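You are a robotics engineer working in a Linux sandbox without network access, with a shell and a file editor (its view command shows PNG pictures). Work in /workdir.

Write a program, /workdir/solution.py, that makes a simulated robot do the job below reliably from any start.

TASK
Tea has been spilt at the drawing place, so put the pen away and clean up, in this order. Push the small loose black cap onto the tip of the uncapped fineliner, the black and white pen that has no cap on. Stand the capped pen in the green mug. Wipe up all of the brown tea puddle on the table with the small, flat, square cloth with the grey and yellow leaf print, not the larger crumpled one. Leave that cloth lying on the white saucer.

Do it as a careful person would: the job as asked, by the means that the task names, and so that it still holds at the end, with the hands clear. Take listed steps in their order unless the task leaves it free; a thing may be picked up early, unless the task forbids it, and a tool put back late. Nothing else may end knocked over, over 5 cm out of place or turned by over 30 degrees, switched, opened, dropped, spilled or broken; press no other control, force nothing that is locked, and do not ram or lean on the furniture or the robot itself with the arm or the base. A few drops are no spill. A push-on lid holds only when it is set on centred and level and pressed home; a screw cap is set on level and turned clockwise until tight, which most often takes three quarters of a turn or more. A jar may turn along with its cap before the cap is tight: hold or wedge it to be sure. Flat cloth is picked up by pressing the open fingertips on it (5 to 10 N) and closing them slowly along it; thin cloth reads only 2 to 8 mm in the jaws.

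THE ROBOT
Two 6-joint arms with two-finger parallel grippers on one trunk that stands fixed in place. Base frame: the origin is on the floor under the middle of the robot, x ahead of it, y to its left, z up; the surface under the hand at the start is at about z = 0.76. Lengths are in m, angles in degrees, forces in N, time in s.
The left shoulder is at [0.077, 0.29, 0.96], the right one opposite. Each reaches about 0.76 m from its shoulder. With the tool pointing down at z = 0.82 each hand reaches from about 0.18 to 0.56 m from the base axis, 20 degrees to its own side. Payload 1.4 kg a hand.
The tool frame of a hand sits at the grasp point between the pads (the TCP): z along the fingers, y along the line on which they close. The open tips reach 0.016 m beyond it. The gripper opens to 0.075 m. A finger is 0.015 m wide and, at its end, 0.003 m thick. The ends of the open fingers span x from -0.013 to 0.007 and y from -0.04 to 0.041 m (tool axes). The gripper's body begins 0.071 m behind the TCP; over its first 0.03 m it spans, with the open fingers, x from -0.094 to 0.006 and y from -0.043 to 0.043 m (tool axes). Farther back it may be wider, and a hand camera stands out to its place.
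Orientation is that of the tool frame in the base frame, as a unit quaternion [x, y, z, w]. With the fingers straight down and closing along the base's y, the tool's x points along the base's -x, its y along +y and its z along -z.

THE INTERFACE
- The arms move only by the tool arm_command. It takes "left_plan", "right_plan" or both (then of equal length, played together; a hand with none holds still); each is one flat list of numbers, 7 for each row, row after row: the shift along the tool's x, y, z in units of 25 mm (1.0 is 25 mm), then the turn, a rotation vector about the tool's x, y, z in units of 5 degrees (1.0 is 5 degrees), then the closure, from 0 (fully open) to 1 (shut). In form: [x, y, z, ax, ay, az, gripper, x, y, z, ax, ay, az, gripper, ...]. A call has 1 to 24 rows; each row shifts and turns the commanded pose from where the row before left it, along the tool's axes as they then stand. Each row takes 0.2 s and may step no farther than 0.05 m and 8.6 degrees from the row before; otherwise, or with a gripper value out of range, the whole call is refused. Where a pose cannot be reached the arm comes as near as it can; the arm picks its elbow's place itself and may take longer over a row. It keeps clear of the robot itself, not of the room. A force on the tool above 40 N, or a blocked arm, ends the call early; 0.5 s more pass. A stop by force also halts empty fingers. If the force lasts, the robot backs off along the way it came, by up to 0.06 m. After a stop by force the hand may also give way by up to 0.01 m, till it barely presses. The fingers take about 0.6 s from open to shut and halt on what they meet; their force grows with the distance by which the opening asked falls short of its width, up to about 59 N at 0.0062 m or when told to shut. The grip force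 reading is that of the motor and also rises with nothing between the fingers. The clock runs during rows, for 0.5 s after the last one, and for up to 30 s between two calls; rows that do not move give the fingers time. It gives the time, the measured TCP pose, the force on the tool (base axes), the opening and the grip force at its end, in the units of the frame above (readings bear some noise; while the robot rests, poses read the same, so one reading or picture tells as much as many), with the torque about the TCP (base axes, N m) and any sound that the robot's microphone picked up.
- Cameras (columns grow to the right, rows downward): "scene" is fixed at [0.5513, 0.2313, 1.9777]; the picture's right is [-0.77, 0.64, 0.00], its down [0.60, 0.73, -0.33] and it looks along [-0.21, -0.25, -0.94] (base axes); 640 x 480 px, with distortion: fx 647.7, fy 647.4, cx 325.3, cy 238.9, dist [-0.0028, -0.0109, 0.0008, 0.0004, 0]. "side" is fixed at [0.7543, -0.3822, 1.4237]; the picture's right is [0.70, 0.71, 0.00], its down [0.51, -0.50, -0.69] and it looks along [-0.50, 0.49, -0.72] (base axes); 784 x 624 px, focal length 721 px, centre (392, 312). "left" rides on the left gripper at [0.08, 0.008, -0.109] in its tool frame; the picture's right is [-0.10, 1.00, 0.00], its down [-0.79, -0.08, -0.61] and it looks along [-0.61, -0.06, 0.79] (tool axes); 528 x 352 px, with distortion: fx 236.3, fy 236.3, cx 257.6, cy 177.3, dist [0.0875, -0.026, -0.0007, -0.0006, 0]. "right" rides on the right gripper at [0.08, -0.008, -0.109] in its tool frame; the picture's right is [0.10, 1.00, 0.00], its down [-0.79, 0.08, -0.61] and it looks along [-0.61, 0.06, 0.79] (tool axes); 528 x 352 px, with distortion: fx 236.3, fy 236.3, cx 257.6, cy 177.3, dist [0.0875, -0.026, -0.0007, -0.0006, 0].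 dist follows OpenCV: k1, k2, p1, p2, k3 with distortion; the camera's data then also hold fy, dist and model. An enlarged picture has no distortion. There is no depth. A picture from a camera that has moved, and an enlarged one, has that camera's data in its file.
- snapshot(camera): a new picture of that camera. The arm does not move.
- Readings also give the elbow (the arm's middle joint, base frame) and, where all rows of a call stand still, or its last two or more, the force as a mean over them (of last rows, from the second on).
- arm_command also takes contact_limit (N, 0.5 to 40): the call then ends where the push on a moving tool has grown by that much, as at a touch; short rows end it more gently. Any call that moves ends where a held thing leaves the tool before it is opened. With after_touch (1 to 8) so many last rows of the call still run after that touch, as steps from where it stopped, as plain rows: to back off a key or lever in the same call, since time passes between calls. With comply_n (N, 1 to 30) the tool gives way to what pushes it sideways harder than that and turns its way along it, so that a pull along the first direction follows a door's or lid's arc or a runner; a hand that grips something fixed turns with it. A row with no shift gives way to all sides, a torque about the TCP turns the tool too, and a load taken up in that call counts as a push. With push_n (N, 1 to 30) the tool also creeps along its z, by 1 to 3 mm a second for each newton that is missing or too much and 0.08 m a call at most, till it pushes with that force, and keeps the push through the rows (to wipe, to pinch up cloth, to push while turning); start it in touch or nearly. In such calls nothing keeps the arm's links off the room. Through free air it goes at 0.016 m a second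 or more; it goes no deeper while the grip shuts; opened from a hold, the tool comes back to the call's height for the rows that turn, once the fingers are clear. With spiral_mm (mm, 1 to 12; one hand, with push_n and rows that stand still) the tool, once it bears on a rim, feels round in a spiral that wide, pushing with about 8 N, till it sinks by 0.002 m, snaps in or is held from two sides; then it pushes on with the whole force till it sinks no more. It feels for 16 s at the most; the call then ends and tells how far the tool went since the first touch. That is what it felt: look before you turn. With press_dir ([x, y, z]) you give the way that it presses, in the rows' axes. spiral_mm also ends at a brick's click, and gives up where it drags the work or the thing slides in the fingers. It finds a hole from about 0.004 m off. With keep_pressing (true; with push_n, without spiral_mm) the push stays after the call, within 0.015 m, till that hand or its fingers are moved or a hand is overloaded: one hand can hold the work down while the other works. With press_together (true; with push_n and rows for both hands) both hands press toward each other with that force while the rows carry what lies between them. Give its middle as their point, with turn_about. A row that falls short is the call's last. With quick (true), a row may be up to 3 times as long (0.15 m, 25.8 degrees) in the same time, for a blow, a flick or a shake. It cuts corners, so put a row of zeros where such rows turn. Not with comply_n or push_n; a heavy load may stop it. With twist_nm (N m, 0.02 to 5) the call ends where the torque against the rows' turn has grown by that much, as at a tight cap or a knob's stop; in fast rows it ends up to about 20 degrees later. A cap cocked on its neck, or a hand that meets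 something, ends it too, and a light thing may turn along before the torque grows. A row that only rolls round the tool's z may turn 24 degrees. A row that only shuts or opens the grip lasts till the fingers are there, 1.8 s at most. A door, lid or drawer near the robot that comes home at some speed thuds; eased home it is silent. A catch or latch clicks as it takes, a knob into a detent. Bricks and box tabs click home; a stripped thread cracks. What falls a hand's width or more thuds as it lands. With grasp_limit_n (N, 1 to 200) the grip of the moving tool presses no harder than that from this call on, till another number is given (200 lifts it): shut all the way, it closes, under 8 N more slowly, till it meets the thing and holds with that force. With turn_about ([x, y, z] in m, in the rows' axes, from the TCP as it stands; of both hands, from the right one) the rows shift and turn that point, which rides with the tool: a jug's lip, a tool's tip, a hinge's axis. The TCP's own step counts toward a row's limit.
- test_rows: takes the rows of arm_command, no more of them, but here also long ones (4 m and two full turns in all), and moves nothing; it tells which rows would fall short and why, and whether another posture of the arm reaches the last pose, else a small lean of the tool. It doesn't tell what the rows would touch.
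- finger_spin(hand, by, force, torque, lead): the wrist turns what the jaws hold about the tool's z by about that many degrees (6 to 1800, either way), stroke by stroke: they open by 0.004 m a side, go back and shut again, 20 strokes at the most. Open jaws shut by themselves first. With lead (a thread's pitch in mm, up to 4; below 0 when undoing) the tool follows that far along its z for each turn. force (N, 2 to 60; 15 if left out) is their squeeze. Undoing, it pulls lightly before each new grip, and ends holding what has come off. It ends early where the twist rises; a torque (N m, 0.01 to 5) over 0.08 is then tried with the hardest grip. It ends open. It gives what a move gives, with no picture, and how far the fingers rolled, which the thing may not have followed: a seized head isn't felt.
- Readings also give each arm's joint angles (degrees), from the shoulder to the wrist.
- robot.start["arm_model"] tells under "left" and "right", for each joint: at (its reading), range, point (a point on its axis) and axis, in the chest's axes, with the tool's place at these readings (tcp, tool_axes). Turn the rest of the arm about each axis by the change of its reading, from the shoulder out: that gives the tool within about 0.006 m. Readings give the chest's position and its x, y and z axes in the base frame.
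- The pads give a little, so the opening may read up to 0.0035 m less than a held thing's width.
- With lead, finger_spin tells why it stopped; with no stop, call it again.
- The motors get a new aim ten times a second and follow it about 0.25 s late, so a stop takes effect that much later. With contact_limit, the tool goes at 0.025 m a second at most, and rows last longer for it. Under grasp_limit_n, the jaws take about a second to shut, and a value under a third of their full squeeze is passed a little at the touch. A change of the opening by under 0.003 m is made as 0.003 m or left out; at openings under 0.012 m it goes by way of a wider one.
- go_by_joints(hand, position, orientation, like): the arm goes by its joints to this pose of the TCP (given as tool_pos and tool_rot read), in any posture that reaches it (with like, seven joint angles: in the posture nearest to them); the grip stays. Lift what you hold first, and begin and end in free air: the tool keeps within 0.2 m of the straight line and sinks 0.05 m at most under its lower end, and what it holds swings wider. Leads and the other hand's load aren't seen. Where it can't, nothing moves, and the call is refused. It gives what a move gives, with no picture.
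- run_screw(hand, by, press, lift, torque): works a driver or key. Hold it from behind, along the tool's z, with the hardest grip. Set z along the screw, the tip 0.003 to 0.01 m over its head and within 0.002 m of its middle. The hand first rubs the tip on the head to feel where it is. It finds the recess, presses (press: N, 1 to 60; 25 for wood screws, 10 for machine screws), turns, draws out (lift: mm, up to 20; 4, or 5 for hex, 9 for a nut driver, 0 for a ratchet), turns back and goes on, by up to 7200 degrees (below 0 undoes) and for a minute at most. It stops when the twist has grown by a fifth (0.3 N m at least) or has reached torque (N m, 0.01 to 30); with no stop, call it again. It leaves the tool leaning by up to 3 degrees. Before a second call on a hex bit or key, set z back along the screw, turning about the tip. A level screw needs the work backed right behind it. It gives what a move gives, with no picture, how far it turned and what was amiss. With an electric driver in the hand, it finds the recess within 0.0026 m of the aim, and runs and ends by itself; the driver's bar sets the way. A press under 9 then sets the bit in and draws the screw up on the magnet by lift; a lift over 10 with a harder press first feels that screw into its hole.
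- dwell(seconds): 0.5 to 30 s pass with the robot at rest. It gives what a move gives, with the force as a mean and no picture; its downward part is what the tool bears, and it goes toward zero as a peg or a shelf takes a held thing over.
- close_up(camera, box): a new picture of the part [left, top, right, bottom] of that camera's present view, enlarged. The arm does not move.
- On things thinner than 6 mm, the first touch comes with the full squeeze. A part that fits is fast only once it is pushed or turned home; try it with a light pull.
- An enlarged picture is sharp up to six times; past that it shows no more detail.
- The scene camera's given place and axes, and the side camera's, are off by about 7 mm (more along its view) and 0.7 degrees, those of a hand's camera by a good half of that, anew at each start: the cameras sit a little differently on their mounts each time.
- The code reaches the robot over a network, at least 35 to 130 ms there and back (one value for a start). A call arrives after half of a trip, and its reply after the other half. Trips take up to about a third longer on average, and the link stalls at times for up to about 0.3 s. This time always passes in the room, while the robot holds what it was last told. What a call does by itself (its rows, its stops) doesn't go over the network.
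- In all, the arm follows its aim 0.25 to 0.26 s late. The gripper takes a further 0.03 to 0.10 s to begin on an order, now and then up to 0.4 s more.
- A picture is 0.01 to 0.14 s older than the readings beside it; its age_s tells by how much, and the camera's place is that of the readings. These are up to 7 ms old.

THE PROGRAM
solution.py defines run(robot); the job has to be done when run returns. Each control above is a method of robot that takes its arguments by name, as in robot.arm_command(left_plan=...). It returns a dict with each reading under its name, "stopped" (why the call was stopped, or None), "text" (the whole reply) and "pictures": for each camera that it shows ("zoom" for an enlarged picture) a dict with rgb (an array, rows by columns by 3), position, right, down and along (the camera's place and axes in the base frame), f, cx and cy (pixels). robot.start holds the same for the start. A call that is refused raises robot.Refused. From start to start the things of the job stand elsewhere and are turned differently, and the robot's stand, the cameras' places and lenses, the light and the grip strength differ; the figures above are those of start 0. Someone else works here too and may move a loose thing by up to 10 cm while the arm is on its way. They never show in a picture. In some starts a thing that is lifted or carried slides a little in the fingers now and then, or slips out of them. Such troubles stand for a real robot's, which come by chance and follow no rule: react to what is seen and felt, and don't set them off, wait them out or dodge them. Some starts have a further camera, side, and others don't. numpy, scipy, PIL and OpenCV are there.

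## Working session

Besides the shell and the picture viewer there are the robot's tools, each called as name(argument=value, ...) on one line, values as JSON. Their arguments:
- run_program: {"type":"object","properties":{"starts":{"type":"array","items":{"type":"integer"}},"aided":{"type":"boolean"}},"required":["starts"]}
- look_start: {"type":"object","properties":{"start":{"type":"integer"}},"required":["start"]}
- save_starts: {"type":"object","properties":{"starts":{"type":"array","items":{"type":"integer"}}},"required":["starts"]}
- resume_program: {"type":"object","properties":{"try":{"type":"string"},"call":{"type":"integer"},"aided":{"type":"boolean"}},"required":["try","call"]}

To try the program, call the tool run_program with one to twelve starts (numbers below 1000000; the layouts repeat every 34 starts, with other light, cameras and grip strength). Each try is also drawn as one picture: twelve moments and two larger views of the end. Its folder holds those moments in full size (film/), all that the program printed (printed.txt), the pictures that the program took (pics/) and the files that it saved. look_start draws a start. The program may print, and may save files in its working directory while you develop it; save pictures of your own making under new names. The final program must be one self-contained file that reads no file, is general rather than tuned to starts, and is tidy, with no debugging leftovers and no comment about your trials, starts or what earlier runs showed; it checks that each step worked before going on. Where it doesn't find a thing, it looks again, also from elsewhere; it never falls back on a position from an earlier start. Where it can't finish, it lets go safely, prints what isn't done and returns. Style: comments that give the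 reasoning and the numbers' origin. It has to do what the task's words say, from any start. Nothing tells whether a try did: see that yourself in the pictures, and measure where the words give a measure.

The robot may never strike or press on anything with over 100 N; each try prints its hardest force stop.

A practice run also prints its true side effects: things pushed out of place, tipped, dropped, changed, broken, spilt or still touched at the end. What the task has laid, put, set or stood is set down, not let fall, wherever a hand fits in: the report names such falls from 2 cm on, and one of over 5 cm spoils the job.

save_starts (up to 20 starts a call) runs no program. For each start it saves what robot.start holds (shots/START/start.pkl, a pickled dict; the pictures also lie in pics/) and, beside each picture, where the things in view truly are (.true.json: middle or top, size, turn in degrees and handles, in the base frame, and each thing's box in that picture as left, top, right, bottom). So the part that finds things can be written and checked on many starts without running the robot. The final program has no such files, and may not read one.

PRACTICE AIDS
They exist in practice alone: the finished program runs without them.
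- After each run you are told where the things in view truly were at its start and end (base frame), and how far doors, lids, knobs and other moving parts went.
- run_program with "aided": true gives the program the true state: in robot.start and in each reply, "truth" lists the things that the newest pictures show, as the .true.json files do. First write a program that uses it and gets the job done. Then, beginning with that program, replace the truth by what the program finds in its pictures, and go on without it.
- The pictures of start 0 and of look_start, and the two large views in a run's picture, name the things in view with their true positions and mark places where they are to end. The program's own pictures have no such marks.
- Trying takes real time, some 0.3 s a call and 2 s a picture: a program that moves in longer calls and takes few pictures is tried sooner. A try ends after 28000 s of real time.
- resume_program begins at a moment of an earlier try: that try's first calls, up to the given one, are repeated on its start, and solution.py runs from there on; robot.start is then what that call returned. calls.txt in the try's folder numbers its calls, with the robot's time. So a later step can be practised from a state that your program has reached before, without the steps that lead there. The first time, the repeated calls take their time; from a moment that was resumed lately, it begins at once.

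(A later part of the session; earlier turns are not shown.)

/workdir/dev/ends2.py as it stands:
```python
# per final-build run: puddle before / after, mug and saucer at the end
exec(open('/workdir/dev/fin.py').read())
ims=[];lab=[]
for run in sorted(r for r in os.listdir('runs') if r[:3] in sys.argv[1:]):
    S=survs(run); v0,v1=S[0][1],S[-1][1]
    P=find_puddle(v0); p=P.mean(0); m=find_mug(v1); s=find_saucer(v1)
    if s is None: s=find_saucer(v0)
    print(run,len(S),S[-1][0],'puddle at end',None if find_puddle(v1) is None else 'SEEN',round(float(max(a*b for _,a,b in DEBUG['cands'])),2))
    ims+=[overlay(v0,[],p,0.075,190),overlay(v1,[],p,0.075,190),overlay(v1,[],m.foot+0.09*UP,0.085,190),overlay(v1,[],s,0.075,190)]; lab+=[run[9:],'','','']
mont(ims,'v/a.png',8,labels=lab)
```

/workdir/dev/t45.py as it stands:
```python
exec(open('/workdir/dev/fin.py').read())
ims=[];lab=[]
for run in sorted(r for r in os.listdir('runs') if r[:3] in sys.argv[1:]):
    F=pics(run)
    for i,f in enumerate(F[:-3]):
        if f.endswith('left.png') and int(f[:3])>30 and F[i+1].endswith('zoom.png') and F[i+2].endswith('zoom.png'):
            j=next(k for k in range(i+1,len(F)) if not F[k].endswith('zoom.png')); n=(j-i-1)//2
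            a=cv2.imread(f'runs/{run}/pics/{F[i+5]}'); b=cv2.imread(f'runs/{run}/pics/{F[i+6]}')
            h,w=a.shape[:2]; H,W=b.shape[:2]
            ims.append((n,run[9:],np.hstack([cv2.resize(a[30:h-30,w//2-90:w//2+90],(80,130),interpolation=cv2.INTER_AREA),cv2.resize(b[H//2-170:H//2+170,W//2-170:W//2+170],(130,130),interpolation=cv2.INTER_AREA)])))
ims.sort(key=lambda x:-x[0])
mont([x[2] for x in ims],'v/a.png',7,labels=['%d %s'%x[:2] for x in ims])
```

run_program(starts=[262366,285329,247567,114098,124189,975844,256961,810775,658007,521574,697267,818650])

```text
start 262366: the program ran to its end; ended at 262 s after 154 calls; force stops 0; side effects: none; picture: runs/030_start262366/film.png
truly, at the start (base frame, m): 0.5 mm fineliner pen middle [0.416, 0.084, 0.765], turned -99.0 degrees; mug top [0.49, -0.326, 0.767], turned 69.0 degrees; leaf print cloth middle [0.442, 0.163, 0.763], its own corners [[0.397, 0.215, 0.762], [0.392, 0.205, 0.766], [0.488, 0.206, 0.766], [0.493, 0.204, 0.762]], 55% lying open; saucer middle [0.321, -0.115, 0.769], turned 35.0 degrees; pen cap middle [0.339, 0.0, 0.779], turned -90.0 degrees; pressed cranesbill middle [0.343, 0.276, 0.773], turned -90.0 degrees; pressed rock rose middle [0.323, 0.306, 0.773], turned -90.0 degrees; pressed flowering sprig middle [0.443, 0.288, 0.773], turned -90.0 degrees; round glass cup middle [0.557, 0.214, 0.794], turned -48.0 degrees; pressed dandelion leaf middle [0.371, 0.335, 0.773], turned -90.0 degrees; flower press board middle [0.396, 0.331, 0.766], turned -91.0 degrees; lemongrass bunch middle [0.592, 0.149, 0.875], turned -90.0 degrees; blotting board middle [0.404, 0.338, 0.772], turned -90.0 degrees; mug middle [0.496, -0.309, 0.807], turned 69.0 degrees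; lemongrass vase middle [0.622, 0.122, 0.796], turned -90.0 degrees; pressed seed head middle [0.344, 0.395, 0.773], turned -90.0 degrees
truly, at the end (base frame, m): 0.5 mm fineliner pen middle [0.479, -0.336, 0.823], turned -126.0 degrees; mug top [0.49, -0.326, 0.767], turned 69.0 degrees; leaf print cloth middle [0.319, -0.118, 0.782], its own corners [[0.323, -0.096, 0.766], [0.331, -0.071, 0.774], [0.358, -0.134, 0.773], [0.355, -0.14, 0.772]], 22% lying open; saucer middle [0.321, -0.115, 0.769], turned 35.0 degrees; pressed seed head middle [0.344, 0.395, 0.773], turned -90.0 degrees; mobile phone middle [0.397, 0.503, 0.764], turned -89.0 degrees; pressed dandelion middle [0.398, 0.407, 0.773], turned -90.0 degrees; 0.3 mm fineliner pen middle [0.415, 0.59, 0.765], turned -101.0 degrees; magnifying glass middle [0.4, -0.429, 0.764], turned -90.0 degrees; pressed rock rose middle [0.323, 0.306, 0.773], turned -90.0 degrees; magnifying glass middle [0.45, 0.558, 0.764], turned -5.0 degrees; pen cap middle [0.463, -0.356, 0.874], turned -66.0 degrees; pressed dandelion leaf middle [0.371, 0.335, 0.773], turned -90.0 degrees; blotting board middle [0.404, 0.338, 0.772], turned -90.0 degrees; pencil middle [0.441, 0.595, 0.764], turned 79.0 degrees; flower press board middle [0.396, 0.331, 0.766], turned -91.0 degrees
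truly, parts that move: phone side button slides from 0 (shut) to 1 (open) mm: -0 at the start, -0 to -0 on the way, -0 at the end; ink pad lid turns from 0 (shut) to 170 (open) degrees: -0 at the start, -0 to -0 on the way, -0 at the end
Not done: nothing

start 285329: the program ran to its end; ended at 298 s after 185 calls; force stops 0; side effects: none; picture: runs/030_start285329/film.png
truly, at the start (base frame, m): 0.5 mm fineliner pen middle [0.416, 0.034, 0.765], turned -99.0 degrees; mug top [0.484, -0.206, 0.767], turned -90.0 degrees; leaf print cloth middle [0.442, 0.113, 0.763], its own corners [[0.397, 0.165, 0.762], [0.392, 0.155, 0.766], [0.488, 0.156, 0.766], [0.493, 0.154, 0.762]], 55% lying open; saucer middle [0.336, -0.322, 0.769], turned 139.0 degrees; pen cap middle [0.339, -0.05, 0.779], turned -90.0 degrees; pressed cranesbill middle [0.343, 0.226, 0.773], turned -90.0 degrees; pressed rock rose middle [0.323, 0.256, 0.773], turned -90.0 degrees; pressed flowering sprig middle [0.443, 0.238, 0.773], turned -90.0 degrees; pressed dandelion leaf middle [0.371, 0.285, 0.773], turned -90.0 degrees; flower press board middle [0.396, 0.281, 0.766], turned -91.0 degrees; blotting board middle [0.404, 0.288, 0.772], turned -90.0 degrees; round glass cup middle [0.557, 0.164, 0.794], turned -48.0 degrees; mug middle [0.484, -0.224, 0.807], turned -90.0 degrees; pressed seed head middle [0.344, 0.345, 0.773], turned -90.0 degrees; lemongrass bunch middle [0.592, 0.099, 0.875], turned -90.0 degrees; pressed dandelion middle [0.398, 0.357, 0.773], turned -90.0 degrees
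truly, at the end (base frame, m): 0.5 mm fineliner pen middle [0.475, -0.218, 0.824], turned -55.0 degrees; mug top [0.484, -0.206, 0.767], turned -90.0 degrees; leaf print cloth middle [0.335, -0.32, 0.778], its own corners [[0.372, -0.314, 0.767], [0.358, -0.282, 0.774], [0.38, -0.342, 0.783], [0.377, -0.334, 0.773]], 25% lying open; saucer middle [0.336, -0.322, 0.769], turned 139.0 degrees; mobile phone middle [0.397, 0.453, 0.764], turned -89.0 degrees; magnifying glass middle [0.4, -0.479, 0.764], turned -90.0 degrees; pressed seed head middle [0.344, 0.345, 0.773], turned -90.0 degrees; magnifying glass middle [0.45, 0.508, 0.764], turned -5.0 degrees; pencil middle [0.441, 0.545, 0.764], turned 79.0 degrees; pressed dandelion middle [0.398, 0.357, 0.773], turned -90.0 degrees; lavender sketch middle [0.444, 0.648, 0.76], its own corners [[0.366, 0.74, 0.76], [0.336, 0.595, 0.76], [0.522, 0.556, 0.76], [0.552, 0.701, 0.76]], 100% lying open; pressed rock rose middle [0.323, 0.256, 0.773], turned -90.0 degrees; pressed dandelion leaf middle [0.371, 0.285, 0.773], turned -90.0 degrees; blotting board middle [0.404, 0.288, 0.772], turned -90.0 degrees; flower press board middle [0.396, 0.281, 0.766], turned -91.0 degrees; eraser middle [0.507, 0.489, 0.765], turned 80.0 degrees
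truly, parts that move: phone side button slides from 0 (shut) to 1 (open) mm: -0 at the start, -0 to -0 on the way, -0 at the end; ink pad lid turns from 0 (shut) to 170 (open) degrees: -0 at the start, -0 to -0 on the way, -0 at the end
Not done: nothing

start 247567: the program ran to its end; ended at 263 s after 142 calls; force stops 0; side effects: none; picture: runs/030_start247567/film.png
truly, at the start (base frame, m): 0.5 mm fineliner pen middle [0.416, 0.134, 0.765], turned -99.0 degrees; mug top [0.5, -0.15, 0.767], turned -90.0 degrees; leaf print cloth middle [0.442, 0.213, 0.763], its own corners [[0.397, 0.265, 0.762], [0.392, 0.255, 0.766], [0.488, 0.256, 0.766], [0.493, 0.254, 0.762]], 55% lying open; saucer middle [0.37, -0.215, 0.769], turned -87.0 degrees; pen cap middle [0.339, 0.05, 0.779], turned -90.0 degrees; mug middle [0.5, -0.168, 0.807], turned -90.0 degrees; pressed cranesbill middle [0.343, 0.326, 0.773], turned -90.0 degrees; pressed rock rose middle [0.323, 0.356, 0.773], turned -90.0 degrees; pressed flowering sprig middle [0.443, 0.338, 0.773], turned -90.0 degrees; round glass cup middle [0.557, 0.264, 0.794], turned -48.0 degrees; lemongrass bunch middle [0.592, 0.199, 0.875], turned -90.0 degrees; magnifying glass middle [0.4, -0.379, 0.764], turned -90.0 degrees; pressed dandelion leaf middle [0.371, 0.385, 0.773], turned -90.0 degrees; flower press board middle [0.396, 0.381, 0.766], turned -91.0 degrees; blotting board middle [0.404, 0.388, 0.772], turned -90.0 degrees; lemongrass vase middle [0.622, 0.172, 0.796], turned -90.0 degrees
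truly, at the end (base frame, m): 0.5 mm fineliner pen middle [0.49, -0.162, 0.824], turned -51.0 degrees; mug top [0.5, -0.15, 0.767], turned -90.0 degrees; leaf print cloth middle [0.37, -0.219, 0.782], its own corners [[0.364, -0.184, 0.767], [0.372, -0.165, 0.776], [0.406, -0.237, 0.775], [0.402, -0.243, 0.772]], 23% lying open; saucer middle [0.37, -0.215, 0.769], turned -87.0 degrees; pressed seed head middle [0.344, 0.445, 0.773], turned -90.0 degrees; pressed rock rose middle [0.323, 0.356, 0.773], turned -90.0 degrees; pressed dandelion middle [0.398, 0.457, 0.773], turned -90.0 degrees; mobile phone middle [0.397, 0.553, 0.764], turned -89.0 degrees; pressed dandelion leaf middle [0.371, 0.385, 0.773], turned -90.0 degrees; blotting board middle [0.404, 0.388, 0.772], turned -90.0 degrees; flower press board middle [0.396, 0.381, 0.766], turned -91.0 degrees; pressed cranesbill middle [0.343, 0.326, 0.773], turned -90.0 degrees; 0.3 mm fineliner pen middle [0.415, 0.64, 0.765], turned -101.0 degrees; magnifying glass middle [0.45, 0.608, 0.764], turned -5.0 degrees; magnifying glass middle [0.4, -0.379, 0.764], turned -90.0 degrees; pressed daisy middle [0.473, 0.434, 0.774], turned -90.0 degrees
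truly, parts that move: phone side button slides from 0 (shut) to 1 (open) mm: -0 at the start, -0 to -0 on the way, -0 at the end; ink pad lid turns from 0 (shut) to 170 (open) degrees: -0 at the start, -0 to -0 on the way, -0 at the end
Not done: nothing

start 114098: the program ran to its end; ended at 274 s after 160 calls; force stops 0; side effects: none; picture: runs/030_start114098/film.png
truly, at the start (base frame, m): 0.5 mm fineliner pen middle [0.466, 0.084, 0.765], turned -99.0 degrees; mug top [0.549, -0.167, 0.767], turned -91.0 degrees; leaf print cloth middle [0.492, 0.163, 0.763], its own corners [[0.447, 0.215, 0.762], [0.442, 0.205, 0.766], [0.538, 0.206, 0.766], [0.543, 0.204, 0.762]], 55% lying open; saucer middle [0.386, -0.288, 0.769], turned 19.0 degrees; pressed seed head middle [0.394, 0.395, 0.773], turned -90.0 degrees; pressed rock rose middle [0.373, 0.306, 0.773], turned -90.0 degrees; pressed dandelion middle [0.447, 0.407, 0.773], turned -90.0 degrees; mug middle [0.549, -0.185, 0.807], turned -91.0 degrees; mobile phone middle [0.447, 0.503, 0.764], turned -89.0 degrees; pressed dandelion leaf middle [0.421, 0.335, 0.773], turned -90.0 degrees; pen cap middle [0.389, 0.0, 0.779], turned -90.0 degrees; blotting board middle [0.454, 0.338, 0.772], turned -90.0 degrees; flower press board middle [0.446, 0.331, 0.766], turned -91.0 degrees; pressed cranesbill middle [0.393, 0.276, 0.773], turned -90.0 degrees; 0.3 mm fineliner pen middle [0.465, 0.59, 0.765], turned -101.0 degrees; magnifying glass middle [0.45, -0.429, 0.764], turned -90.0 degrees
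truly, at the end (base frame, m): 0.5 mm fineliner pen middle [0.543, -0.181, 0.823], turned -29.0 degrees; mug top [0.549, -0.167, 0.767], turned -91.0 degrees; leaf print cloth middle [0.385, -0.288, 0.778], its own corners [[0.408, -0.274, 0.767], [0.394, -0.257, 0.767], [0.441, -0.291, 0.782], [0.424, -0.289, 0.77]], 31% lying open; saucer middle [0.386, -0.288, 0.769], turned 19.0 degrees; pressed seed head middle [0.394, 0.395, 0.773], turned -90.0 degrees; mobile phone middle [0.447, 0.503, 0.764], turned -89.0 degrees; pressed dandelion middle [0.447, 0.407, 0.773], turned -90.0 degrees; pressed rock rose middle [0.373, 0.306, 0.773], turned -90.0 degrees; magnifying glass middle [0.45, -0.429, 0.764], turned -90.0 degrees; pressed dandelion leaf middle [0.421, 0.335, 0.773], turned -90.0 degrees; blotting board middle [0.454, 0.338, 0.772], turned -90.0 degrees; flower press board middle [0.446, 0.331, 0.766], turned -91.0 degrees; pressed cranesbill middle [0.393, 0.276, 0.773], turned -90.0 degrees; pencil middle [0.539, -0.6, 0.764], turned -90.0 degrees; pressed daisy middle [0.523, 0.384, 0.774], turned -90.0 degrees; pressed flowering sprig middle [0.493, 0.288, 0.773], turned -90.0 degrees
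truly, parts that move: ink pad lid turns from 0 (shut) to 170 (open) degrees: -0 at the start, -0 to -0 on the way, -0 at the end
Not done: nothing

start 124189: the program ran to its end; ended at 270 s after 155 calls; force stops 0; side effects: none; picture: runs/030_start124189/film.png
truly, at the start (base frame, m): 0.5 mm fineliner pen middle [0.416, 0.134, 0.765], turned -99.0 degrees; mug top [0.483, -0.159, 0.767], turned -91.0 degrees; leaf print cloth middle [0.442, 0.213, 0.763], its own corners [[0.397, 0.265, 0.762], [0.392, 0.255, 0.766], [0.488, 0.256, 0.766], [0.493, 0.254, 0.762]], 55% lying open; saucer middle [0.307, -0.062, 0.769], turned 80.0 degrees; pressed cranesbill middle [0.343, 0.326, 0.773], turned -90.0 degrees; pressed rock rose middle [0.323, 0.356, 0.773], turned -90.0 degrees; pen cap middle [0.339, 0.05, 0.779], turned -90.0 degrees; mug middle [0.483, -0.177, 0.807], turned -91.0 degrees; pressed flowering sprig middle [0.443, 0.338, 0.773], turned -90.0 degrees; pressed dandelion leaf middle [0.371, 0.385, 0.773], turned -90.0 degrees; flower press board middle [0.396, 0.381, 0.766], turned -91.0 degrees; blotting board middle [0.404, 0.388, 0.772], turned -90.0 degrees; round glass cup middle [0.557, 0.264, 0.794], turned -48.0 degrees; pressed seed head middle [0.344, 0.445, 0.773], turned -90.0 degrees; lemongrass bunch middle [0.592, 0.199, 0.875], turned -90.0 degrees; pressed dandelion middle [0.397, 0.457, 0.773], turned -90.0 degrees
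truly, at the end (base frame, m): 0.5 mm fineliner pen middle [0.476, -0.173, 0.824], turned -91.0 degrees; mug top [0.483, -0.159, 0.767], turned -91.0 degrees; leaf print cloth middle [0.31, -0.06, 0.783], its own corners [[0.312, -0.035, 0.767], [0.304, -0.009, 0.783], [0.351, -0.066, 0.773], [0.344, -0.072, 0.771]], 22% lying open; saucer middle [0.307, -0.062, 0.769], turned 80.0 degrees; pressed seed head middle [0.344, 0.445, 0.773], turned -90.0 degrees; mobile phone middle [0.397, 0.553, 0.764], turned -89.0 degrees; pressed dandelion middle [0.397, 0.457, 0.773], turned -90.0 degrees; pressed rock rose middle [0.323, 0.356, 0.773], turned -90.0 degrees; pressed dandelion leaf middle [0.371, 0.385, 0.773], turned -90.0 degrees; 0.3 mm fineliner pen middle [0.415, 0.64, 0.765], turned -101.0 degrees; blotting board middle [0.404, 0.388, 0.772], turned -90.0 degrees; flower press board middle [0.396, 0.381, 0.766], turned -91.0 degrees; pressed cranesbill middle [0.343, 0.326, 0.773], turned -90.0 degrees; magnifying glass middle [0.45, 0.608, 0.764], turned -5.0 degrees; magnifying glass middle [0.4, -0.379, 0.764], turned -90.0 degrees; pencil middle [0.441, 0.646, 0.764], turned 79.0 degrees
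truly, parts that move: phone side button slides from 0 (shut) to 1 (open) mm: -0 at the start, -0 to -0 on the way, -0 at the end; ink pad lid turns from 0 (shut) to 170 (open) degrees: -0 at the start, -0 to -0 on the way, -0 at the end
Not done: nothing

start 975844: the program ran to its end; ended at 246 s after 145 calls; force stops 0; side effects: none; picture: runs/030_start975844/film.png
truly, at the start (base frame, m): 0.5 mm fineliner pen middle [0.466, 0.084, 0.765], turned -99.0 degrees; mug top [0.55, -0.2, 0.767], turned -90.0 degrees; leaf print cloth middle [0.492, 0.163, 0.763], its own corners [[0.447, 0.215, 0.762], [0.442, 0.205, 0.766], [0.538, 0.206, 0.766], [0.543, 0.204, 0.762]], 55% lying open; saucer middle [0.407, -0.282, 0.769], turned -79.0 degrees; pen cap middle [0.389, 0.0, 0.779], turned -90.0 degrees; pressed seed head middle [0.394, 0.395, 0.773], turned -90.0 degrees; pressed rock rose middle [0.373, 0.306, 0.773], turned -90.0 degrees; pressed dandelion middle [0.447, 0.407, 0.773], turned -90.0 degrees; pressed dandelion leaf middle [0.421, 0.335, 0.773], turned -90.0 degrees; mobile phone middle [0.447, 0.503, 0.764], turned -89.0 degrees; blotting board middle [0.454, 0.338, 0.772], turned -90.0 degrees; flower press board middle [0.446, 0.331, 0.766], turned -91.0 degrees; pressed cranesbill middle [0.393, 0.276, 0.773], turned -90.0 degrees; mug middle [0.55, -0.218, 0.807], turned -90.0 degrees; 0.3 mm fineliner pen middle [0.465, 0.59, 0.765], turned -101.0 degrees; pressed daisy middle [0.523, 0.384, 0.774], turned -90.0 degrees
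truly, at the end (base frame, m): 0.5 mm fineliner pen middle [0.543, -0.215, 0.824], turned -47.0 degrees; mug top [0.55, -0.2, 0.767], turned -90.0 degrees; leaf print cloth middle [0.404, -0.282, 0.779], its own corners [[0.419, -0.277, 0.767], [0.398, -0.253, 0.768], [0.465, -0.272, 0.78], [0.446, -0.267, 0.772]], 27% lying open; saucer middle [0.407, -0.282, 0.769], turned -79.0 degrees; pressed seed head middle [0.394, 0.395, 0.773], turned -90.0 degrees; mobile phone middle [0.447, 0.503, 0.764], turned -89.0 degrees; pressed dandelion middle [0.447, 0.407, 0.773], turned -90.0 degrees; pressed rock rose middle [0.373, 0.306, 0.773], turned -90.0 degrees; 0.3 mm fineliner pen middle [0.465, 0.59, 0.765], turned -101.0 degrees; magnifying glass middle [0.45, -0.429, 0.764], turned -90.0 degrees; pressed dandelion leaf middle [0.421, 0.335, 0.773], turned -90.0 degrees; magnifying glass middle [0.5, 0.558, 0.764], turned -5.0 degrees; blotting board middle [0.454, 0.338, 0.772], turned -90.0 degrees; flower press board middle [0.446, 0.331, 0.766], turned -91.0 degrees; pressed cranesbill middle [0.393, 0.276, 0.773], turned -90.0 degrees; pencil middle [0.491, 0.596, 0.764], turned 79.0 degrees
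truly, parts that move: phone side button slides from 0 (shut) to 1 (open) mm: -0 at the start, -0 to -0 on the way, -0 at the end; ink pad lid turns from 0 (shut) to 170 (open) degrees: -0 at the start, -0 to -0 on the way, -0 at the end
Not done: nothing

start 256961: the program ran to its end; ended at 261 s after 152 calls; force stops 0; side effects: none; picture: runs/030_start256961/film.png
truly, at the start (base frame, m): 0.5 mm fineliner pen middle [0.466, 0.034, 0.765], turned -99.0 degrees; mug top [0.558, -0.233, 0.767], turned -80.0 degrees; leaf print cloth middle [0.492, 0.113, 0.763], its own corners [[0.447, 0.165, 0.762], [0.442, 0.155, 0.766], [0.538, 0.156, 0.766], [0.543, 0.154, 0.762]], 55% lying open; saucer middle [0.389, -0.254, 0.769], turned -38.0 degrees; pressed cranesbill middle [0.393, 0.226, 0.773], turned -90.0 degrees; pen cap middle [0.389, -0.05, 0.779], turned -90.0 degrees; pressed rock rose middle [0.373, 0.256, 0.773], turned -90.0 degrees; pressed dandelion leaf middle [0.421, 0.285, 0.773], turned -90.0 degrees; flower press board middle [0.446, 0.281, 0.766], turned -91.0 degrees; blotting board middle [0.454, 0.288, 0.772], turned -90.0 degrees; pressed flowering sprig middle [0.493, 0.238, 0.773], turned -90.0 degrees; pressed seed head middle [0.394, 0.345, 0.773], turned -90.0 degrees; mug middle [0.561, -0.251, 0.807], turned -80.0 degrees; pressed dandelion middle [0.448, 0.357, 0.773], turned -90.0 degrees; round glass cup middle [0.607, 0.164, 0.794], turned -48.0 degrees; pressed daisy middle [0.523, 0.333, 0.774], turned -90.0 degrees
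truly, at the end (base frame, m): 0.5 mm fineliner pen middle [0.55, -0.239, 0.821], turned 23.0 degrees; mug top [0.558, -0.233, 0.767], turned -80.0 degrees; leaf print cloth middle [0.388, -0.252, 0.777], its own corners [[0.362, -0.257, 0.767], [0.359, -0.231, 0.767], [0.434, -0.216, 0.78], [0.436, -0.222, 0.779]], 27% lying open; saucer middle [0.389, -0.254, 0.769], turned -38.0 degrees; magnifying glass middle [0.45, -0.479, 0.764], turned -90.0 degrees; mobile phone middle [0.447, 0.453, 0.764], turned -89.0 degrees; pressed seed head middle [0.394, 0.345, 0.773], turned -90.0 degrees; 0.3 mm fineliner pen middle [0.465, 0.54, 0.765], turned -101.0 degrees; pressed dandelion middle [0.448, 0.357, 0.773], turned -90.0 degrees; magnifying glass middle [0.5, 0.508, 0.764], turned -5.0 degrees; pencil middle [0.491, 0.545, 0.764], turned 79.0 degrees; pressed rock rose middle [0.373, 0.256, 0.773], turned -90.0 degrees; pen cap middle [0.521, 0.529, 0.766], turned -101.0 degrees; pressed dandelion leaf middle [0.421, 0.285, 0.773], turned -90.0 degrees; lavender sketch middle [0.494, 0.648, 0.76], its own corners [[0.416, 0.74, 0.76], [0.386, 0.595, 0.76], [0.572, 0.556, 0.76], [0.602, 0.701, 0.76]], 100% lying open; blotting board middle [0.454, 0.288, 0.772], turned -90.0 degrees
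truly, parts that move: phone side button slides from 0 (shut) to 1 (open) mm: -0 at the start, -0 to -0 on the way, -0 at the end; ink pad lid turns from 0 (shut) to 170 (open) degrees: -0 at the start, -0 to -0 on the way, -0 at the end
Not done: nothing

start 810775: the program ran to its end; ended at 257 s after 143 calls; force stops 0; side effects: none; picture: runs/030_start810775/film.png
truly, at the start (base frame, m): 0.5 mm fineliner pen middle [0.416, 0.034, 0.765], turned -99.0 degrees; leaf print cloth middle [0.442, 0.113, 0.763], its own corners [[0.397, 0.165, 0.762], [0.392, 0.155, 0.766], [0.488, 0.156, 0.766], [0.493, 0.154, 0.762]], 55% lying open; saucer middle [0.321, -0.204, 0.769], turned -121.0 degrees; pressed seed head middle [0.344, 0.345, 0.773], turned -90.0 degrees; pressed dandelion middle [0.398, 0.357, 0.773], turned -90.0 degrees; mobile phone middle [0.397, 0.453, 0.764], turned -89.0 degrees; pressed dandelion leaf middle [0.371, 0.285, 0.773], turned -90.0 degrees; pressed rock rose middle [0.323, 0.256, 0.773], turned -90.0 degrees; blotting board middle [0.404, 0.288, 0.772], turned -90.0 degrees; 0.3 mm fineliner pen middle [0.415, 0.54, 0.765], turned -101.0 degrees; flower press board middle [0.396, 0.281, 0.766], turned -91.0 degrees; magnifying glass middle [0.45, 0.508, 0.764], turned -5.0 degrees; pressed daisy middle [0.473, 0.334, 0.774], turned -90.0 degrees; pen cap middle [0.339, -0.05, 0.779], turned -90.0 degrees; pressed cranesbill middle [0.343, 0.226, 0.773], turned -90.0 degrees; pencil middle [0.441, 0.545, 0.764], turned 79.0 degrees
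truly, at the end (base frame, m): 0.5 mm fineliner pen middle [0.472, -0.307, 0.821], turned -42.0 degrees; mug top [0.479, -0.3, 0.767], turned -65.0 degrees; leaf print cloth middle [0.321, -0.204, 0.777], its own corners [[0.31, -0.169, 0.767], [0.311, -0.167, 0.783], [0.371, -0.186, 0.778], [0.37, -0.193, 0.776]], 26% lying open; saucer middle [0.321, -0.204, 0.769], turned -121.0 degrees; magnifying glass middle [0.4, -0.479, 0.764], turned -90.0 degrees; 0.3 mm fineliner pen middle [0.415, 0.54, 0.765], turned -101.0 degrees; mobile phone middle [0.397, 0.453, 0.764], turned -89.0 degrees; pressed seed head middle [0.344, 0.345, 0.773], turned -90.0 degrees; magnifying glass middle [0.45, 0.508, 0.764], turned -5.0 degrees; pressed dandelion middle [0.398, 0.357, 0.773], turned -90.0 degrees; pencil middle [0.441, 0.545, 0.764], turned 79.0 degrees; pen cap middle [0.453, -0.33, 0.869], turned -57.0 degrees; lavender sketch middle [0.444, 0.648, 0.76], its own corners [[0.366, 0.74, 0.76], [0.336, 0.595, 0.76], [0.522, 0.556, 0.76], [0.552, 0.701, 0.76]], 100% lying open; pressed rock rose middle [0.323, 0.256, 0.773], turned -90.0 degrees; pressed dandelion leaf middle [0.371, 0.285, 0.773], turned -90.0 degrees; pencil middle [0.489, -0.65, 0.764], turned -90.0 degrees
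truly, parts that move: phone side button slides from 0 (shut) to 1 (open) mm: -0 at the start, -0 to -0 on the way, -0 at the end; ink pad lid turns from 0 (shut) to 170 (open) degrees: -0 at the start, -0 to -0 on the way, -0 at the end
Not done: nothing

start 658007: the program ran to its end; ended at 242 s after 140 calls; force stops 0; side effects: none; picture: runs/030_start658007/film.png
truly, at the start (base frame, m): 0.5 mm fineliner pen middle [0.416, 0.084, 0.765], turned -99.0 degrees; leaf print cloth middle [0.442, 0.163, 0.763], its own corners [[0.397, 0.215, 0.762], [0.392, 0.205, 0.766], [0.488, 0.206, 0.766], [0.493, 0.204, 0.762]], 55% lying open; saucer middle [0.343, -0.222, 0.769], turned 88.0 degrees; pressed seed head middle [0.344, 0.395, 0.773], turned -90.0 degrees; pressed dandelion middle [0.397, 0.407, 0.773], turned -90.0 degrees; pressed rock rose middle [0.323, 0.306, 0.773], turned -90.0 degrees; pressed dandelion leaf middle [0.371, 0.335, 0.773], turned -90.0 degrees; mobile phone middle [0.397, 0.503, 0.764], turned -89.0 degrees; blotting board middle [0.404, 0.338, 0.772], turned -90.0 degrees; flower press board middle [0.396, 0.331, 0.766], turned -91.0 degrees; pressed cranesbill middle [0.343, 0.276, 0.773], turned -90.0 degrees; pen cap middle [0.339, 0.0, 0.779], turned -90.0 degrees; pressed daisy middle [0.473, 0.384, 0.774], turned -90.0 degrees; 0.3 mm fineliner pen middle [0.415, 0.59, 0.765], turned -101.0 degrees; magnifying glass middle [0.45, 0.558, 0.764], turned -5.0 degrees; mug middle [0.498, -0.236, 0.807], turned 109.0 degrees
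truly, at the end (base frame, m): 0.5 mm fineliner pen middle [0.496, -0.265, 0.823], turned -37.0 degrees; leaf print cloth middle [0.339, -0.221, 0.78], its own corners [[0.356, -0.189, 0.767], [0.344, -0.185, 0.767], [0.394, -0.227, 0.785], [0.384, -0.216, 0.772]], 25% lying open; saucer middle [0.343, -0.222, 0.769], turned 88.0 degrees; pressed seed head middle [0.344, 0.395, 0.773], turned -90.0 degrees; mobile phone middle [0.397, 0.503, 0.764], turned -89.0 degrees; 0.3 mm fineliner pen middle [0.415, 0.59, 0.765], turned -101.0 degrees; magnifying glass middle [0.4, -0.429, 0.764], turned -90.0 degrees; pressed dandelion middle [0.397, 0.407, 0.773], turned -90.0 degrees; magnifying glass middle [0.45, 0.558, 0.764], turned -5.0 degrees; pressed rock rose middle [0.323, 0.306, 0.773], turned -90.0 degrees; pencil middle [0.441, 0.596, 0.764], turned 79.0 degrees; pressed dandelion leaf middle [0.371, 0.335, 0.773], turned -90.0 degrees; blotting board middle [0.404, 0.338, 0.772], turned -90.0 degrees; flower press board middle [0.396, 0.331, 0.766], turned -91.0 degrees; pen cap middle [0.471, 0.579, 0.766], turned -101.0 degrees; pressed cranesbill middle [0.343, 0.276, 0.773], turned -90.0 degrees
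truly, parts that move: ink pad lid turns from 0 (shut) to 170 (open) degrees: -0 at the start, -0 to -0 on the way, -0 at the end
Not done: nothing

start 521574: the program ran to its end; ended at 253 s after 146 calls; force stops 0; side effects: none; picture: runs/030_start521574/film.png
truly, at the start (base frame, m): 0.5 mm fineliner pen middle [0.366, 0.134, 0.765], turned -99.0 degrees; mug top [0.426, -0.202, 0.767], turned 80.0 degrees; leaf print cloth middle [0.392, 0.213, 0.763], its own corners [[0.347, 0.265, 0.762], [0.342, 0.255, 0.766], [0.438, 0.256, 0.766], [0.443, 0.254, 0.762]], 55% lying open; saucer middle [0.284, -0.077, 0.769], turned -55.0 degrees; mug middle [0.429, -0.184, 0.807], turned 80.0 degrees; pen cap middle [0.289, 0.05, 0.779], turned -90.0 degrees; pressed cranesbill middle [0.293, 0.326, 0.773], turned -90.0 degrees; pressed rock rose middle [0.273, 0.356, 0.773], turned -90.0 degrees; round glass cup middle [0.507, 0.264, 0.794], turned -48.0 degrees; magnifying glass middle [0.35, -0.379, 0.764], turned -90.0 degrees; pressed flowering sprig middle [0.393, 0.338, 0.773], turned -90.0 degrees; lemongrass bunch middle [0.542, 0.199, 0.875], turned -90.0 degrees; pressed dandelion leaf middle [0.321, 0.385, 0.773], turned -90.0 degrees; flower press board middle [0.346, 0.381, 0.766], turned -91.0 degrees; blotting board middle [0.354, 0.388, 0.772], turned -90.0 degrees; rubber stamp middle [0.57, -0.07, 0.799], turned -90.0 degrees
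truly, at the end (base frame, m): 0.5 mm fineliner pen middle [0.418, -0.214, 0.823], turned -111.0 degrees; mug top [0.426, -0.202, 0.767], turned 80.0 degrees; leaf print cloth middle [0.286, -0.075, 0.783], its own corners [[0.289, -0.054, 0.767], [0.293, -0.03, 0.778], [0.325, -0.09, 0.773], [0.323, -0.095, 0.773]], 20% lying open; saucer middle [0.284, -0.077, 0.769], turned -55.0 degrees; pressed seed head middle [0.294, 0.445, 0.773], turned -90.0 degrees; pressed dandelion middle [0.348, 0.457, 0.773], turned -90.0 degrees; mobile phone middle [0.347, 0.553, 0.764], turned -89.0 degrees; pressed rock rose middle [0.273, 0.356, 0.773], turned -90.0 degrees; pressed dandelion leaf middle [0.321, 0.385, 0.773], turned -90.0 degrees; blotting board middle [0.354, 0.388, 0.772], turned -90.0 degrees; 0.3 mm fineliner pen middle [0.365, 0.64, 0.765], turned -101.0 degrees; flower press board middle [0.346, 0.381, 0.766], turned -91.0 degrees; magnifying glass middle [0.4, 0.608, 0.764], turned -5.0 degrees; magnifying glass middle [0.35, -0.379, 0.764], turned -90.0 degrees; pressed cranesbill middle [0.293, 0.326, 0.773], turned -90.0 degrees; pencil middle [0.439, -0.55, 0.764], turned -90.0 degrees
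truly, parts that move: phone side button slides from 0 (shut) to 1 (open) mm: -0 at the start, -0 to -0 on the way, -0 at the end; ink pad lid turns from 0 (shut) to 170 (open) degrees: -0 at the start, -0 to -0 on the way, -0 at the end
Not done: nothing

start 697267: the program ran to its end; ended at 251 s after 150 calls; force stops 0; side effects: none; picture: runs/030_start697267/film.png
truly, at the start (base frame, m): 0.5 mm fineliner pen middle [0.466, 0.034, 0.765], turned -99.0 degrees; leaf print cloth middle [0.492, 0.113, 0.763], its own corners [[0.447, 0.165, 0.762], [0.442, 0.155, 0.766], [0.538, 0.156, 0.766], [0.543, 0.154, 0.762]], 55% lying open; saucer middle [0.384, -0.319, 0.769], turned 75.0 degrees; pressed seed head middle [0.394, 0.345, 0.773], turned -90.0 degrees; pressed dandelion middle [0.447, 0.357, 0.773], turned -90.0 degrees; mobile phone middle [0.447, 0.453, 0.764], turned -89.0 degrees; pressed rock rose middle [0.373, 0.256, 0.773], turned -90.0 degrees; pressed dandelion leaf middle [0.421, 0.285, 0.773], turned -90.0 degrees; blotting board middle [0.454, 0.288, 0.772], turned -90.0 degrees; flower press board middle [0.446, 0.281, 0.766], turned -91.0 degrees; 0.3 mm fineliner pen middle [0.465, 0.54, 0.765], turned -101.0 degrees; mug middle [0.532, -0.328, 0.807], turned -118.0 degrees; pressed cranesbill middle [0.393, 0.226, 0.773], turned -90.0 degrees; magnifying glass middle [0.5, 0.508, 0.764], turned -5.0 degrees; pressed daisy middle [0.523, 0.334, 0.774], turned -90.0 degrees; pen cap middle [0.389, -0.05, 0.779], turned -90.0 degrees
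truly, at the end (base frame, m): 0.5 mm fineliner pen middle [0.527, -0.319, 0.823], turned -69.0 degrees; mug top [0.54, -0.312, 0.767], turned -118.0 degrees; leaf print cloth middle [0.383, -0.317, 0.778], its own corners [[0.354, -0.312, 0.767], [0.375, -0.283, 0.767], [0.434, -0.293, 0.78], [0.428, -0.302, 0.775]], 28% lying open; saucer middle [0.384, -0.319, 0.769], turned 75.0 degrees; 0.3 mm fineliner pen middle [0.465, 0.54, 0.765], turned -101.0 degrees; mobile phone middle [0.447, 0.453, 0.764], turned -89.0 degrees; magnifying glass middle [0.45, -0.479, 0.764], turned -90.0 degrees; pressed seed head middle [0.394, 0.345, 0.773], turned -90.0 degrees; magnifying glass middle [0.5, 0.508, 0.764], turned -5.0 degrees; pressed dandelion middle [0.447, 0.357, 0.773], turned -90.0 degrees; pencil middle [0.491, 0.546, 0.764], turned 79.0 degrees; pen cap middle [0.507, -0.335, 0.873], turned -66.0 degrees; pressed rock rose middle [0.373, 0.256, 0.773], turned -90.0 degrees; lavender sketch middle [0.494, 0.648, 0.76], its own corners [[0.416, 0.74, 0.76], [0.386, 0.595, 0.76], [0.572, 0.557, 0.76], [0.602, 0.701, 0.76]], 100% lying open; pressed dandelion leaf middle [0.421, 0.285, 0.773], turned -90.0 degrees; blotting board middle [0.454, 0.288, 0.772], turned -90.0 degrees
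truly, parts that move: phone side button slides from 0 (shut) to 1 (open) mm: -0 at the start, -0 to -0 on the way, -0 at the end; ink pad lid turns from 0 (shut) to 170 (open) degrees: -0 at the start, -0 to -0 on the way, -0 at the end
Not done: nothing

start 818650: the program ran to its end; ended at 252 s after 143 calls; force stops 0; side effects: none; picture: runs/030_start818650/film.png
truly, at the start (base frame, m): 0.5 mm fineliner pen middle [0.416, 0.034, 0.765], turned -99.0 degrees; mug top [0.468, -0.272, 0.767], turned 84.0 degrees; leaf print cloth middle [0.442, 0.113, 0.763], its own corners [[0.397, 0.165, 0.762], [0.392, 0.155, 0.766], [0.488, 0.156, 0.766], [0.493, 0.154, 0.762]], 55% lying open; saucer middle [0.317, -0.204, 0.769], turned -60.0 degrees; pen cap middle [0.339, -0.05, 0.779], turned -90.0 degrees; pressed cranesbill middle [0.343, 0.226, 0.773], turned -90.0 degrees; pressed rock rose middle [0.323, 0.256, 0.773], turned -90.0 degrees; mug middle [0.47, -0.254, 0.807], turned 84.0 degrees; pressed flowering sprig middle [0.443, 0.238, 0.773], turned -90.0 degrees; pressed dandelion leaf middle [0.371, 0.285, 0.773], turned -90.0 degrees; flower press board middle [0.396, 0.281, 0.766], turned -91.0 degrees; blotting board middle [0.404, 0.288, 0.772], turned -90.0 degrees; round glass cup middle [0.557, 0.164, 0.794], turned -48.0 degrees; lemongrass bunch middle [0.592, 0.099, 0.875], turned -90.0 degrees; pressed seed head middle [0.344, 0.345, 0.773], turned -90.0 degrees; magnifying glass middle [0.4, -0.479, 0.764], turned -90.0 degrees
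truly, at the end (base frame, m): 0.5 mm fineliner pen middle [0.46, -0.286, 0.824], turned -80.0 degrees; mug top [0.468, -0.272, 0.767], turned 84.0 degrees; leaf print cloth middle [0.316, -0.208, 0.783], its own corners [[0.313, -0.178, 0.766], [0.338, -0.174, 0.767], [0.353, -0.229, 0.775], [0.337, -0.244, 0.774]], 22% lying open; saucer middle [0.317, -0.204, 0.769], turned -60.0 degrees; mobile phone middle [0.397, 0.453, 0.764], turned -89.0 degrees; pressed seed head middle [0.344, 0.345, 0.773], turned -90.0 degrees; magnifying glass middle [0.4, -0.479, 0.764], turned -90.0 degrees; pressed dandelion middle [0.398, 0.357, 0.773], turned -90.0 degrees; pressed rock rose middle [0.323, 0.256, 0.773], turned -90.0 degrees; pen cap middle [0.445, -0.304, 0.875], turned -75.0 degrees; pressed dandelion leaf middle [0.371, 0.285, 0.773], turned -90.0 degrees; blotting board middle [0.404, 0.288, 0.772], turned -90.0 degrees; flower press board middle [0.396, 0.281, 0.766], turned -91.0 degrees; pencil middle [0.489, -0.65, 0.764], turned -90.0 degrees; pressed cranesbill middle [0.343, 0.226, 0.773], turned -90.0 degrees; pressed daisy middle [0.473, 0.334, 0.774], turned -90.0 degrees
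truly, parts that move: phone side button slides from 0 (shut) to 1 (open) mm: -0 at the start, -0 to -0 on the way, -0 at the end; ink pad lid turns from 0 (shut) to 170 (open) degrees: -0 at the start, -0 to -0 on the way, -0 at the end
Not done: nothing
```

```bash
cd /workdir && python3 dev/ends2.py 030 2>&1 | tail -14; python3 dev/t45.py 030 2>&1 | tail -14; for d in runs/030_*; do echo $d $(cat $d/printed.txt | tr '\n' ' ' | cut -c1-200); done
```

```text
030_start114098 2 181_scene.png puddle at end None 0.16
030_start124189 2 174_scene.png puddle at end None 0.06
030_start247567 2 164_scene.png puddle at end None 0.18
030_start256961 2 173_scene.png puddle at end None 0.2
030_start262366 3 173_scene.png puddle at end None 0.16
Traceback (most recent call last):
  File "/workdir/dev/ends2.py", line 6, in <module>
    P=find_puddle(v0); p=P.mean(0); m=find_mug(v1); s=find_saucer(v1)
                         ^^^^^^
AttributeError: 'NoneType' object has no attribute 'mean'
runs/030_start114098 Not done: nothing
runs/030_start124189 Not done: nothing
runs/030_start247567 Not done: nothing
runs/030_start256961 Not done: nothing
runs/030_start262366 Not done: nothing
runs/030_start285329 Not done: nothing
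runs/030_start521574 Not done: nothing
runs/030_start658007 Not done: nothing
runs/030_start697267 Not done: nothing
runs/030_start810775 Not done: nothing
runs/030_start818650 Not done: nothing
runs/030_start975844 Not done: nothing
```

View /workdir/v/a.png

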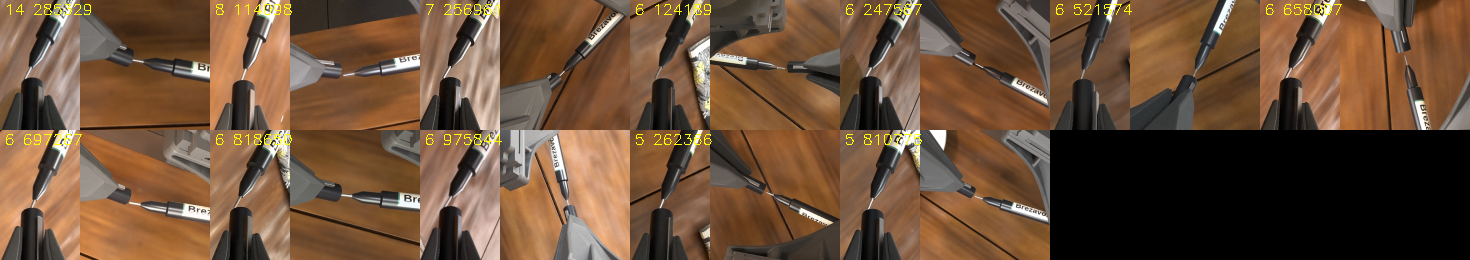

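```bash
cd /workdir && cat dev/ends2.py; grep -n "def find_puddle" -A62 src/d_find.py; grep -n "find_puddle" src/*.py
```

```text
# per final-build run: puddle before / after, mug and saucer at the end
exec(open('/workdir/dev/fin.py').read())
ims=[];lab=[]
for run in sorted(r for r in os.listdir('runs') if r[:3] in sys.argv[1:]):
    S=survs(run); v0,v1=S[0][1],S[-1][1]
    P=find_puddle(v0); p=P.mean(0); m=find_mug(v1); s=find_saucer(v1)
    if s is None: s=find_saucer(v0)
    print(run,len(S),S[-1][0],'puddle at end',None if find_puddle(v1) is None else 'SEEN',round(float(max(a*b for _,a,b in DEBUG['cands'])),2))
    ims+=[overlay(v0,[],p,0.075,190),overlay(v1,[],p,0.075,190),overlay(v1,[],m.foot+0.09*UP,0.085,190),overlay(v1,[],s,0.075,190)]; lab+=[run[9:],'','','']
mont(ims,'v/a.png',8,labels=lab)
217:def find_puddle(view):
218-    """The table's points under the puddle: wet and evenly dark within a disc, and dry wood round that."""
219-    plan = Plan(view, WORK_AREA)
220-    tea, matt = wetness(plan)
221-    known, tea = np.isfinite(tea).astype(np.float32), np.nan_to_num(tea)
222-    inner, whole, outer = (ring(*radii, plan.step) for radii in ((-1, 0.028), (-1, 0.036), (0.048, 0.062)))
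223-    share, light, square = (cover((matt & (tea > 0.5)) * plan.light ** k, whole) + 1e-6 for k in range(3))
224-    likely = ramp(square / share - (light / share) ** 2, 0.16 ** 2, 0.11 ** 2) * ramp(share, 0.02, 0.1)
225-    likely *= ramp(cover(known, whole), 0.85, 0.97) * ramp(cover(matt * known, outer), 0.5, 0.8)
226-    scores = (cover(tea, inner) - cover(tea, outer)) * likely
227-    DEBUG['puddles'] = (scores.copy(), plan); DEBUG['cands'] = []
228-    best = (0.3, None)          # wetness times edge is near 1 for tea, and under 0.5 for tea in a shadow
229-    for _ in range(3):          # a shadow may look as wet, but its edge is soft
230-        score, place = best_place(scores)
231-        sharpness, inside = steepest_edge(blur(tea, 0.8), place)
232-        DEBUG['cands'].append((plan.xy(*place), score, sharpness))
233-        if score * sharpness > best[0]:
234-            best = (score * sharpness, plan.points[inside])
235-        scores[morph(inside, cv2.MORPH_DILATE, 31)] = 0
236-    return best[1]
237-
238-
239-def tea_left(before, after, puddle):
240-    """Where tea lies after wiping: in the puddle where little has changed, and round it in new drops."""
241-    plans = [Plan(view, area_round(puddle.mean(axis=0), 0.11)) for view in (before, after)]
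242-    was_wet = np.zeros(plans[0].seen.shape, bool)
243-    was_wet[tuple(np.round(plans[0].index(puddle)).astype(int).T)] = True
244-    drying = wetness(plans[0])[0] - wetness(plans[1])[0]
245-    known = np.isfinite(drying)
246-    drying = blur_within(np.nan_to_num(drying), known, 1.0)
247-    drying -= np.median(drying[known & ~morph(was_wet, cv2.MORPH_DILATE, 15)])
248-    full = max(np.percentile(drying[was_wet], 75), 0.5)
249-    DEBUG['tea'] = (drying * known / 5, was_wet, plans)
250-    wet = morph(was_wet, cv2.MORPH_ERODE, 5) & (drying < 0.35 * full)
251-    wet |= morph(was_wet, cv2.MORPH_DILATE, 101) & (drying < -0.3 * full)
252-    return plans[0].points[morph(wet & known, cv2.MORPH_OPEN, 3)]
253-
254-
255-FINDERS = {"pen": find_pen, "cap": find_cap, "capped pen": find_capped_pen, "mug": find_mug,
256-           "saucer": find_saucer, "cloth": find_cloth, "puddle": find_puddle}
src/d_find.py:217:def find_puddle(view):
src/d_find.py:256:           "saucer": find_saucer, "cloth": find_cloth, "puddle": find_puddle}
```

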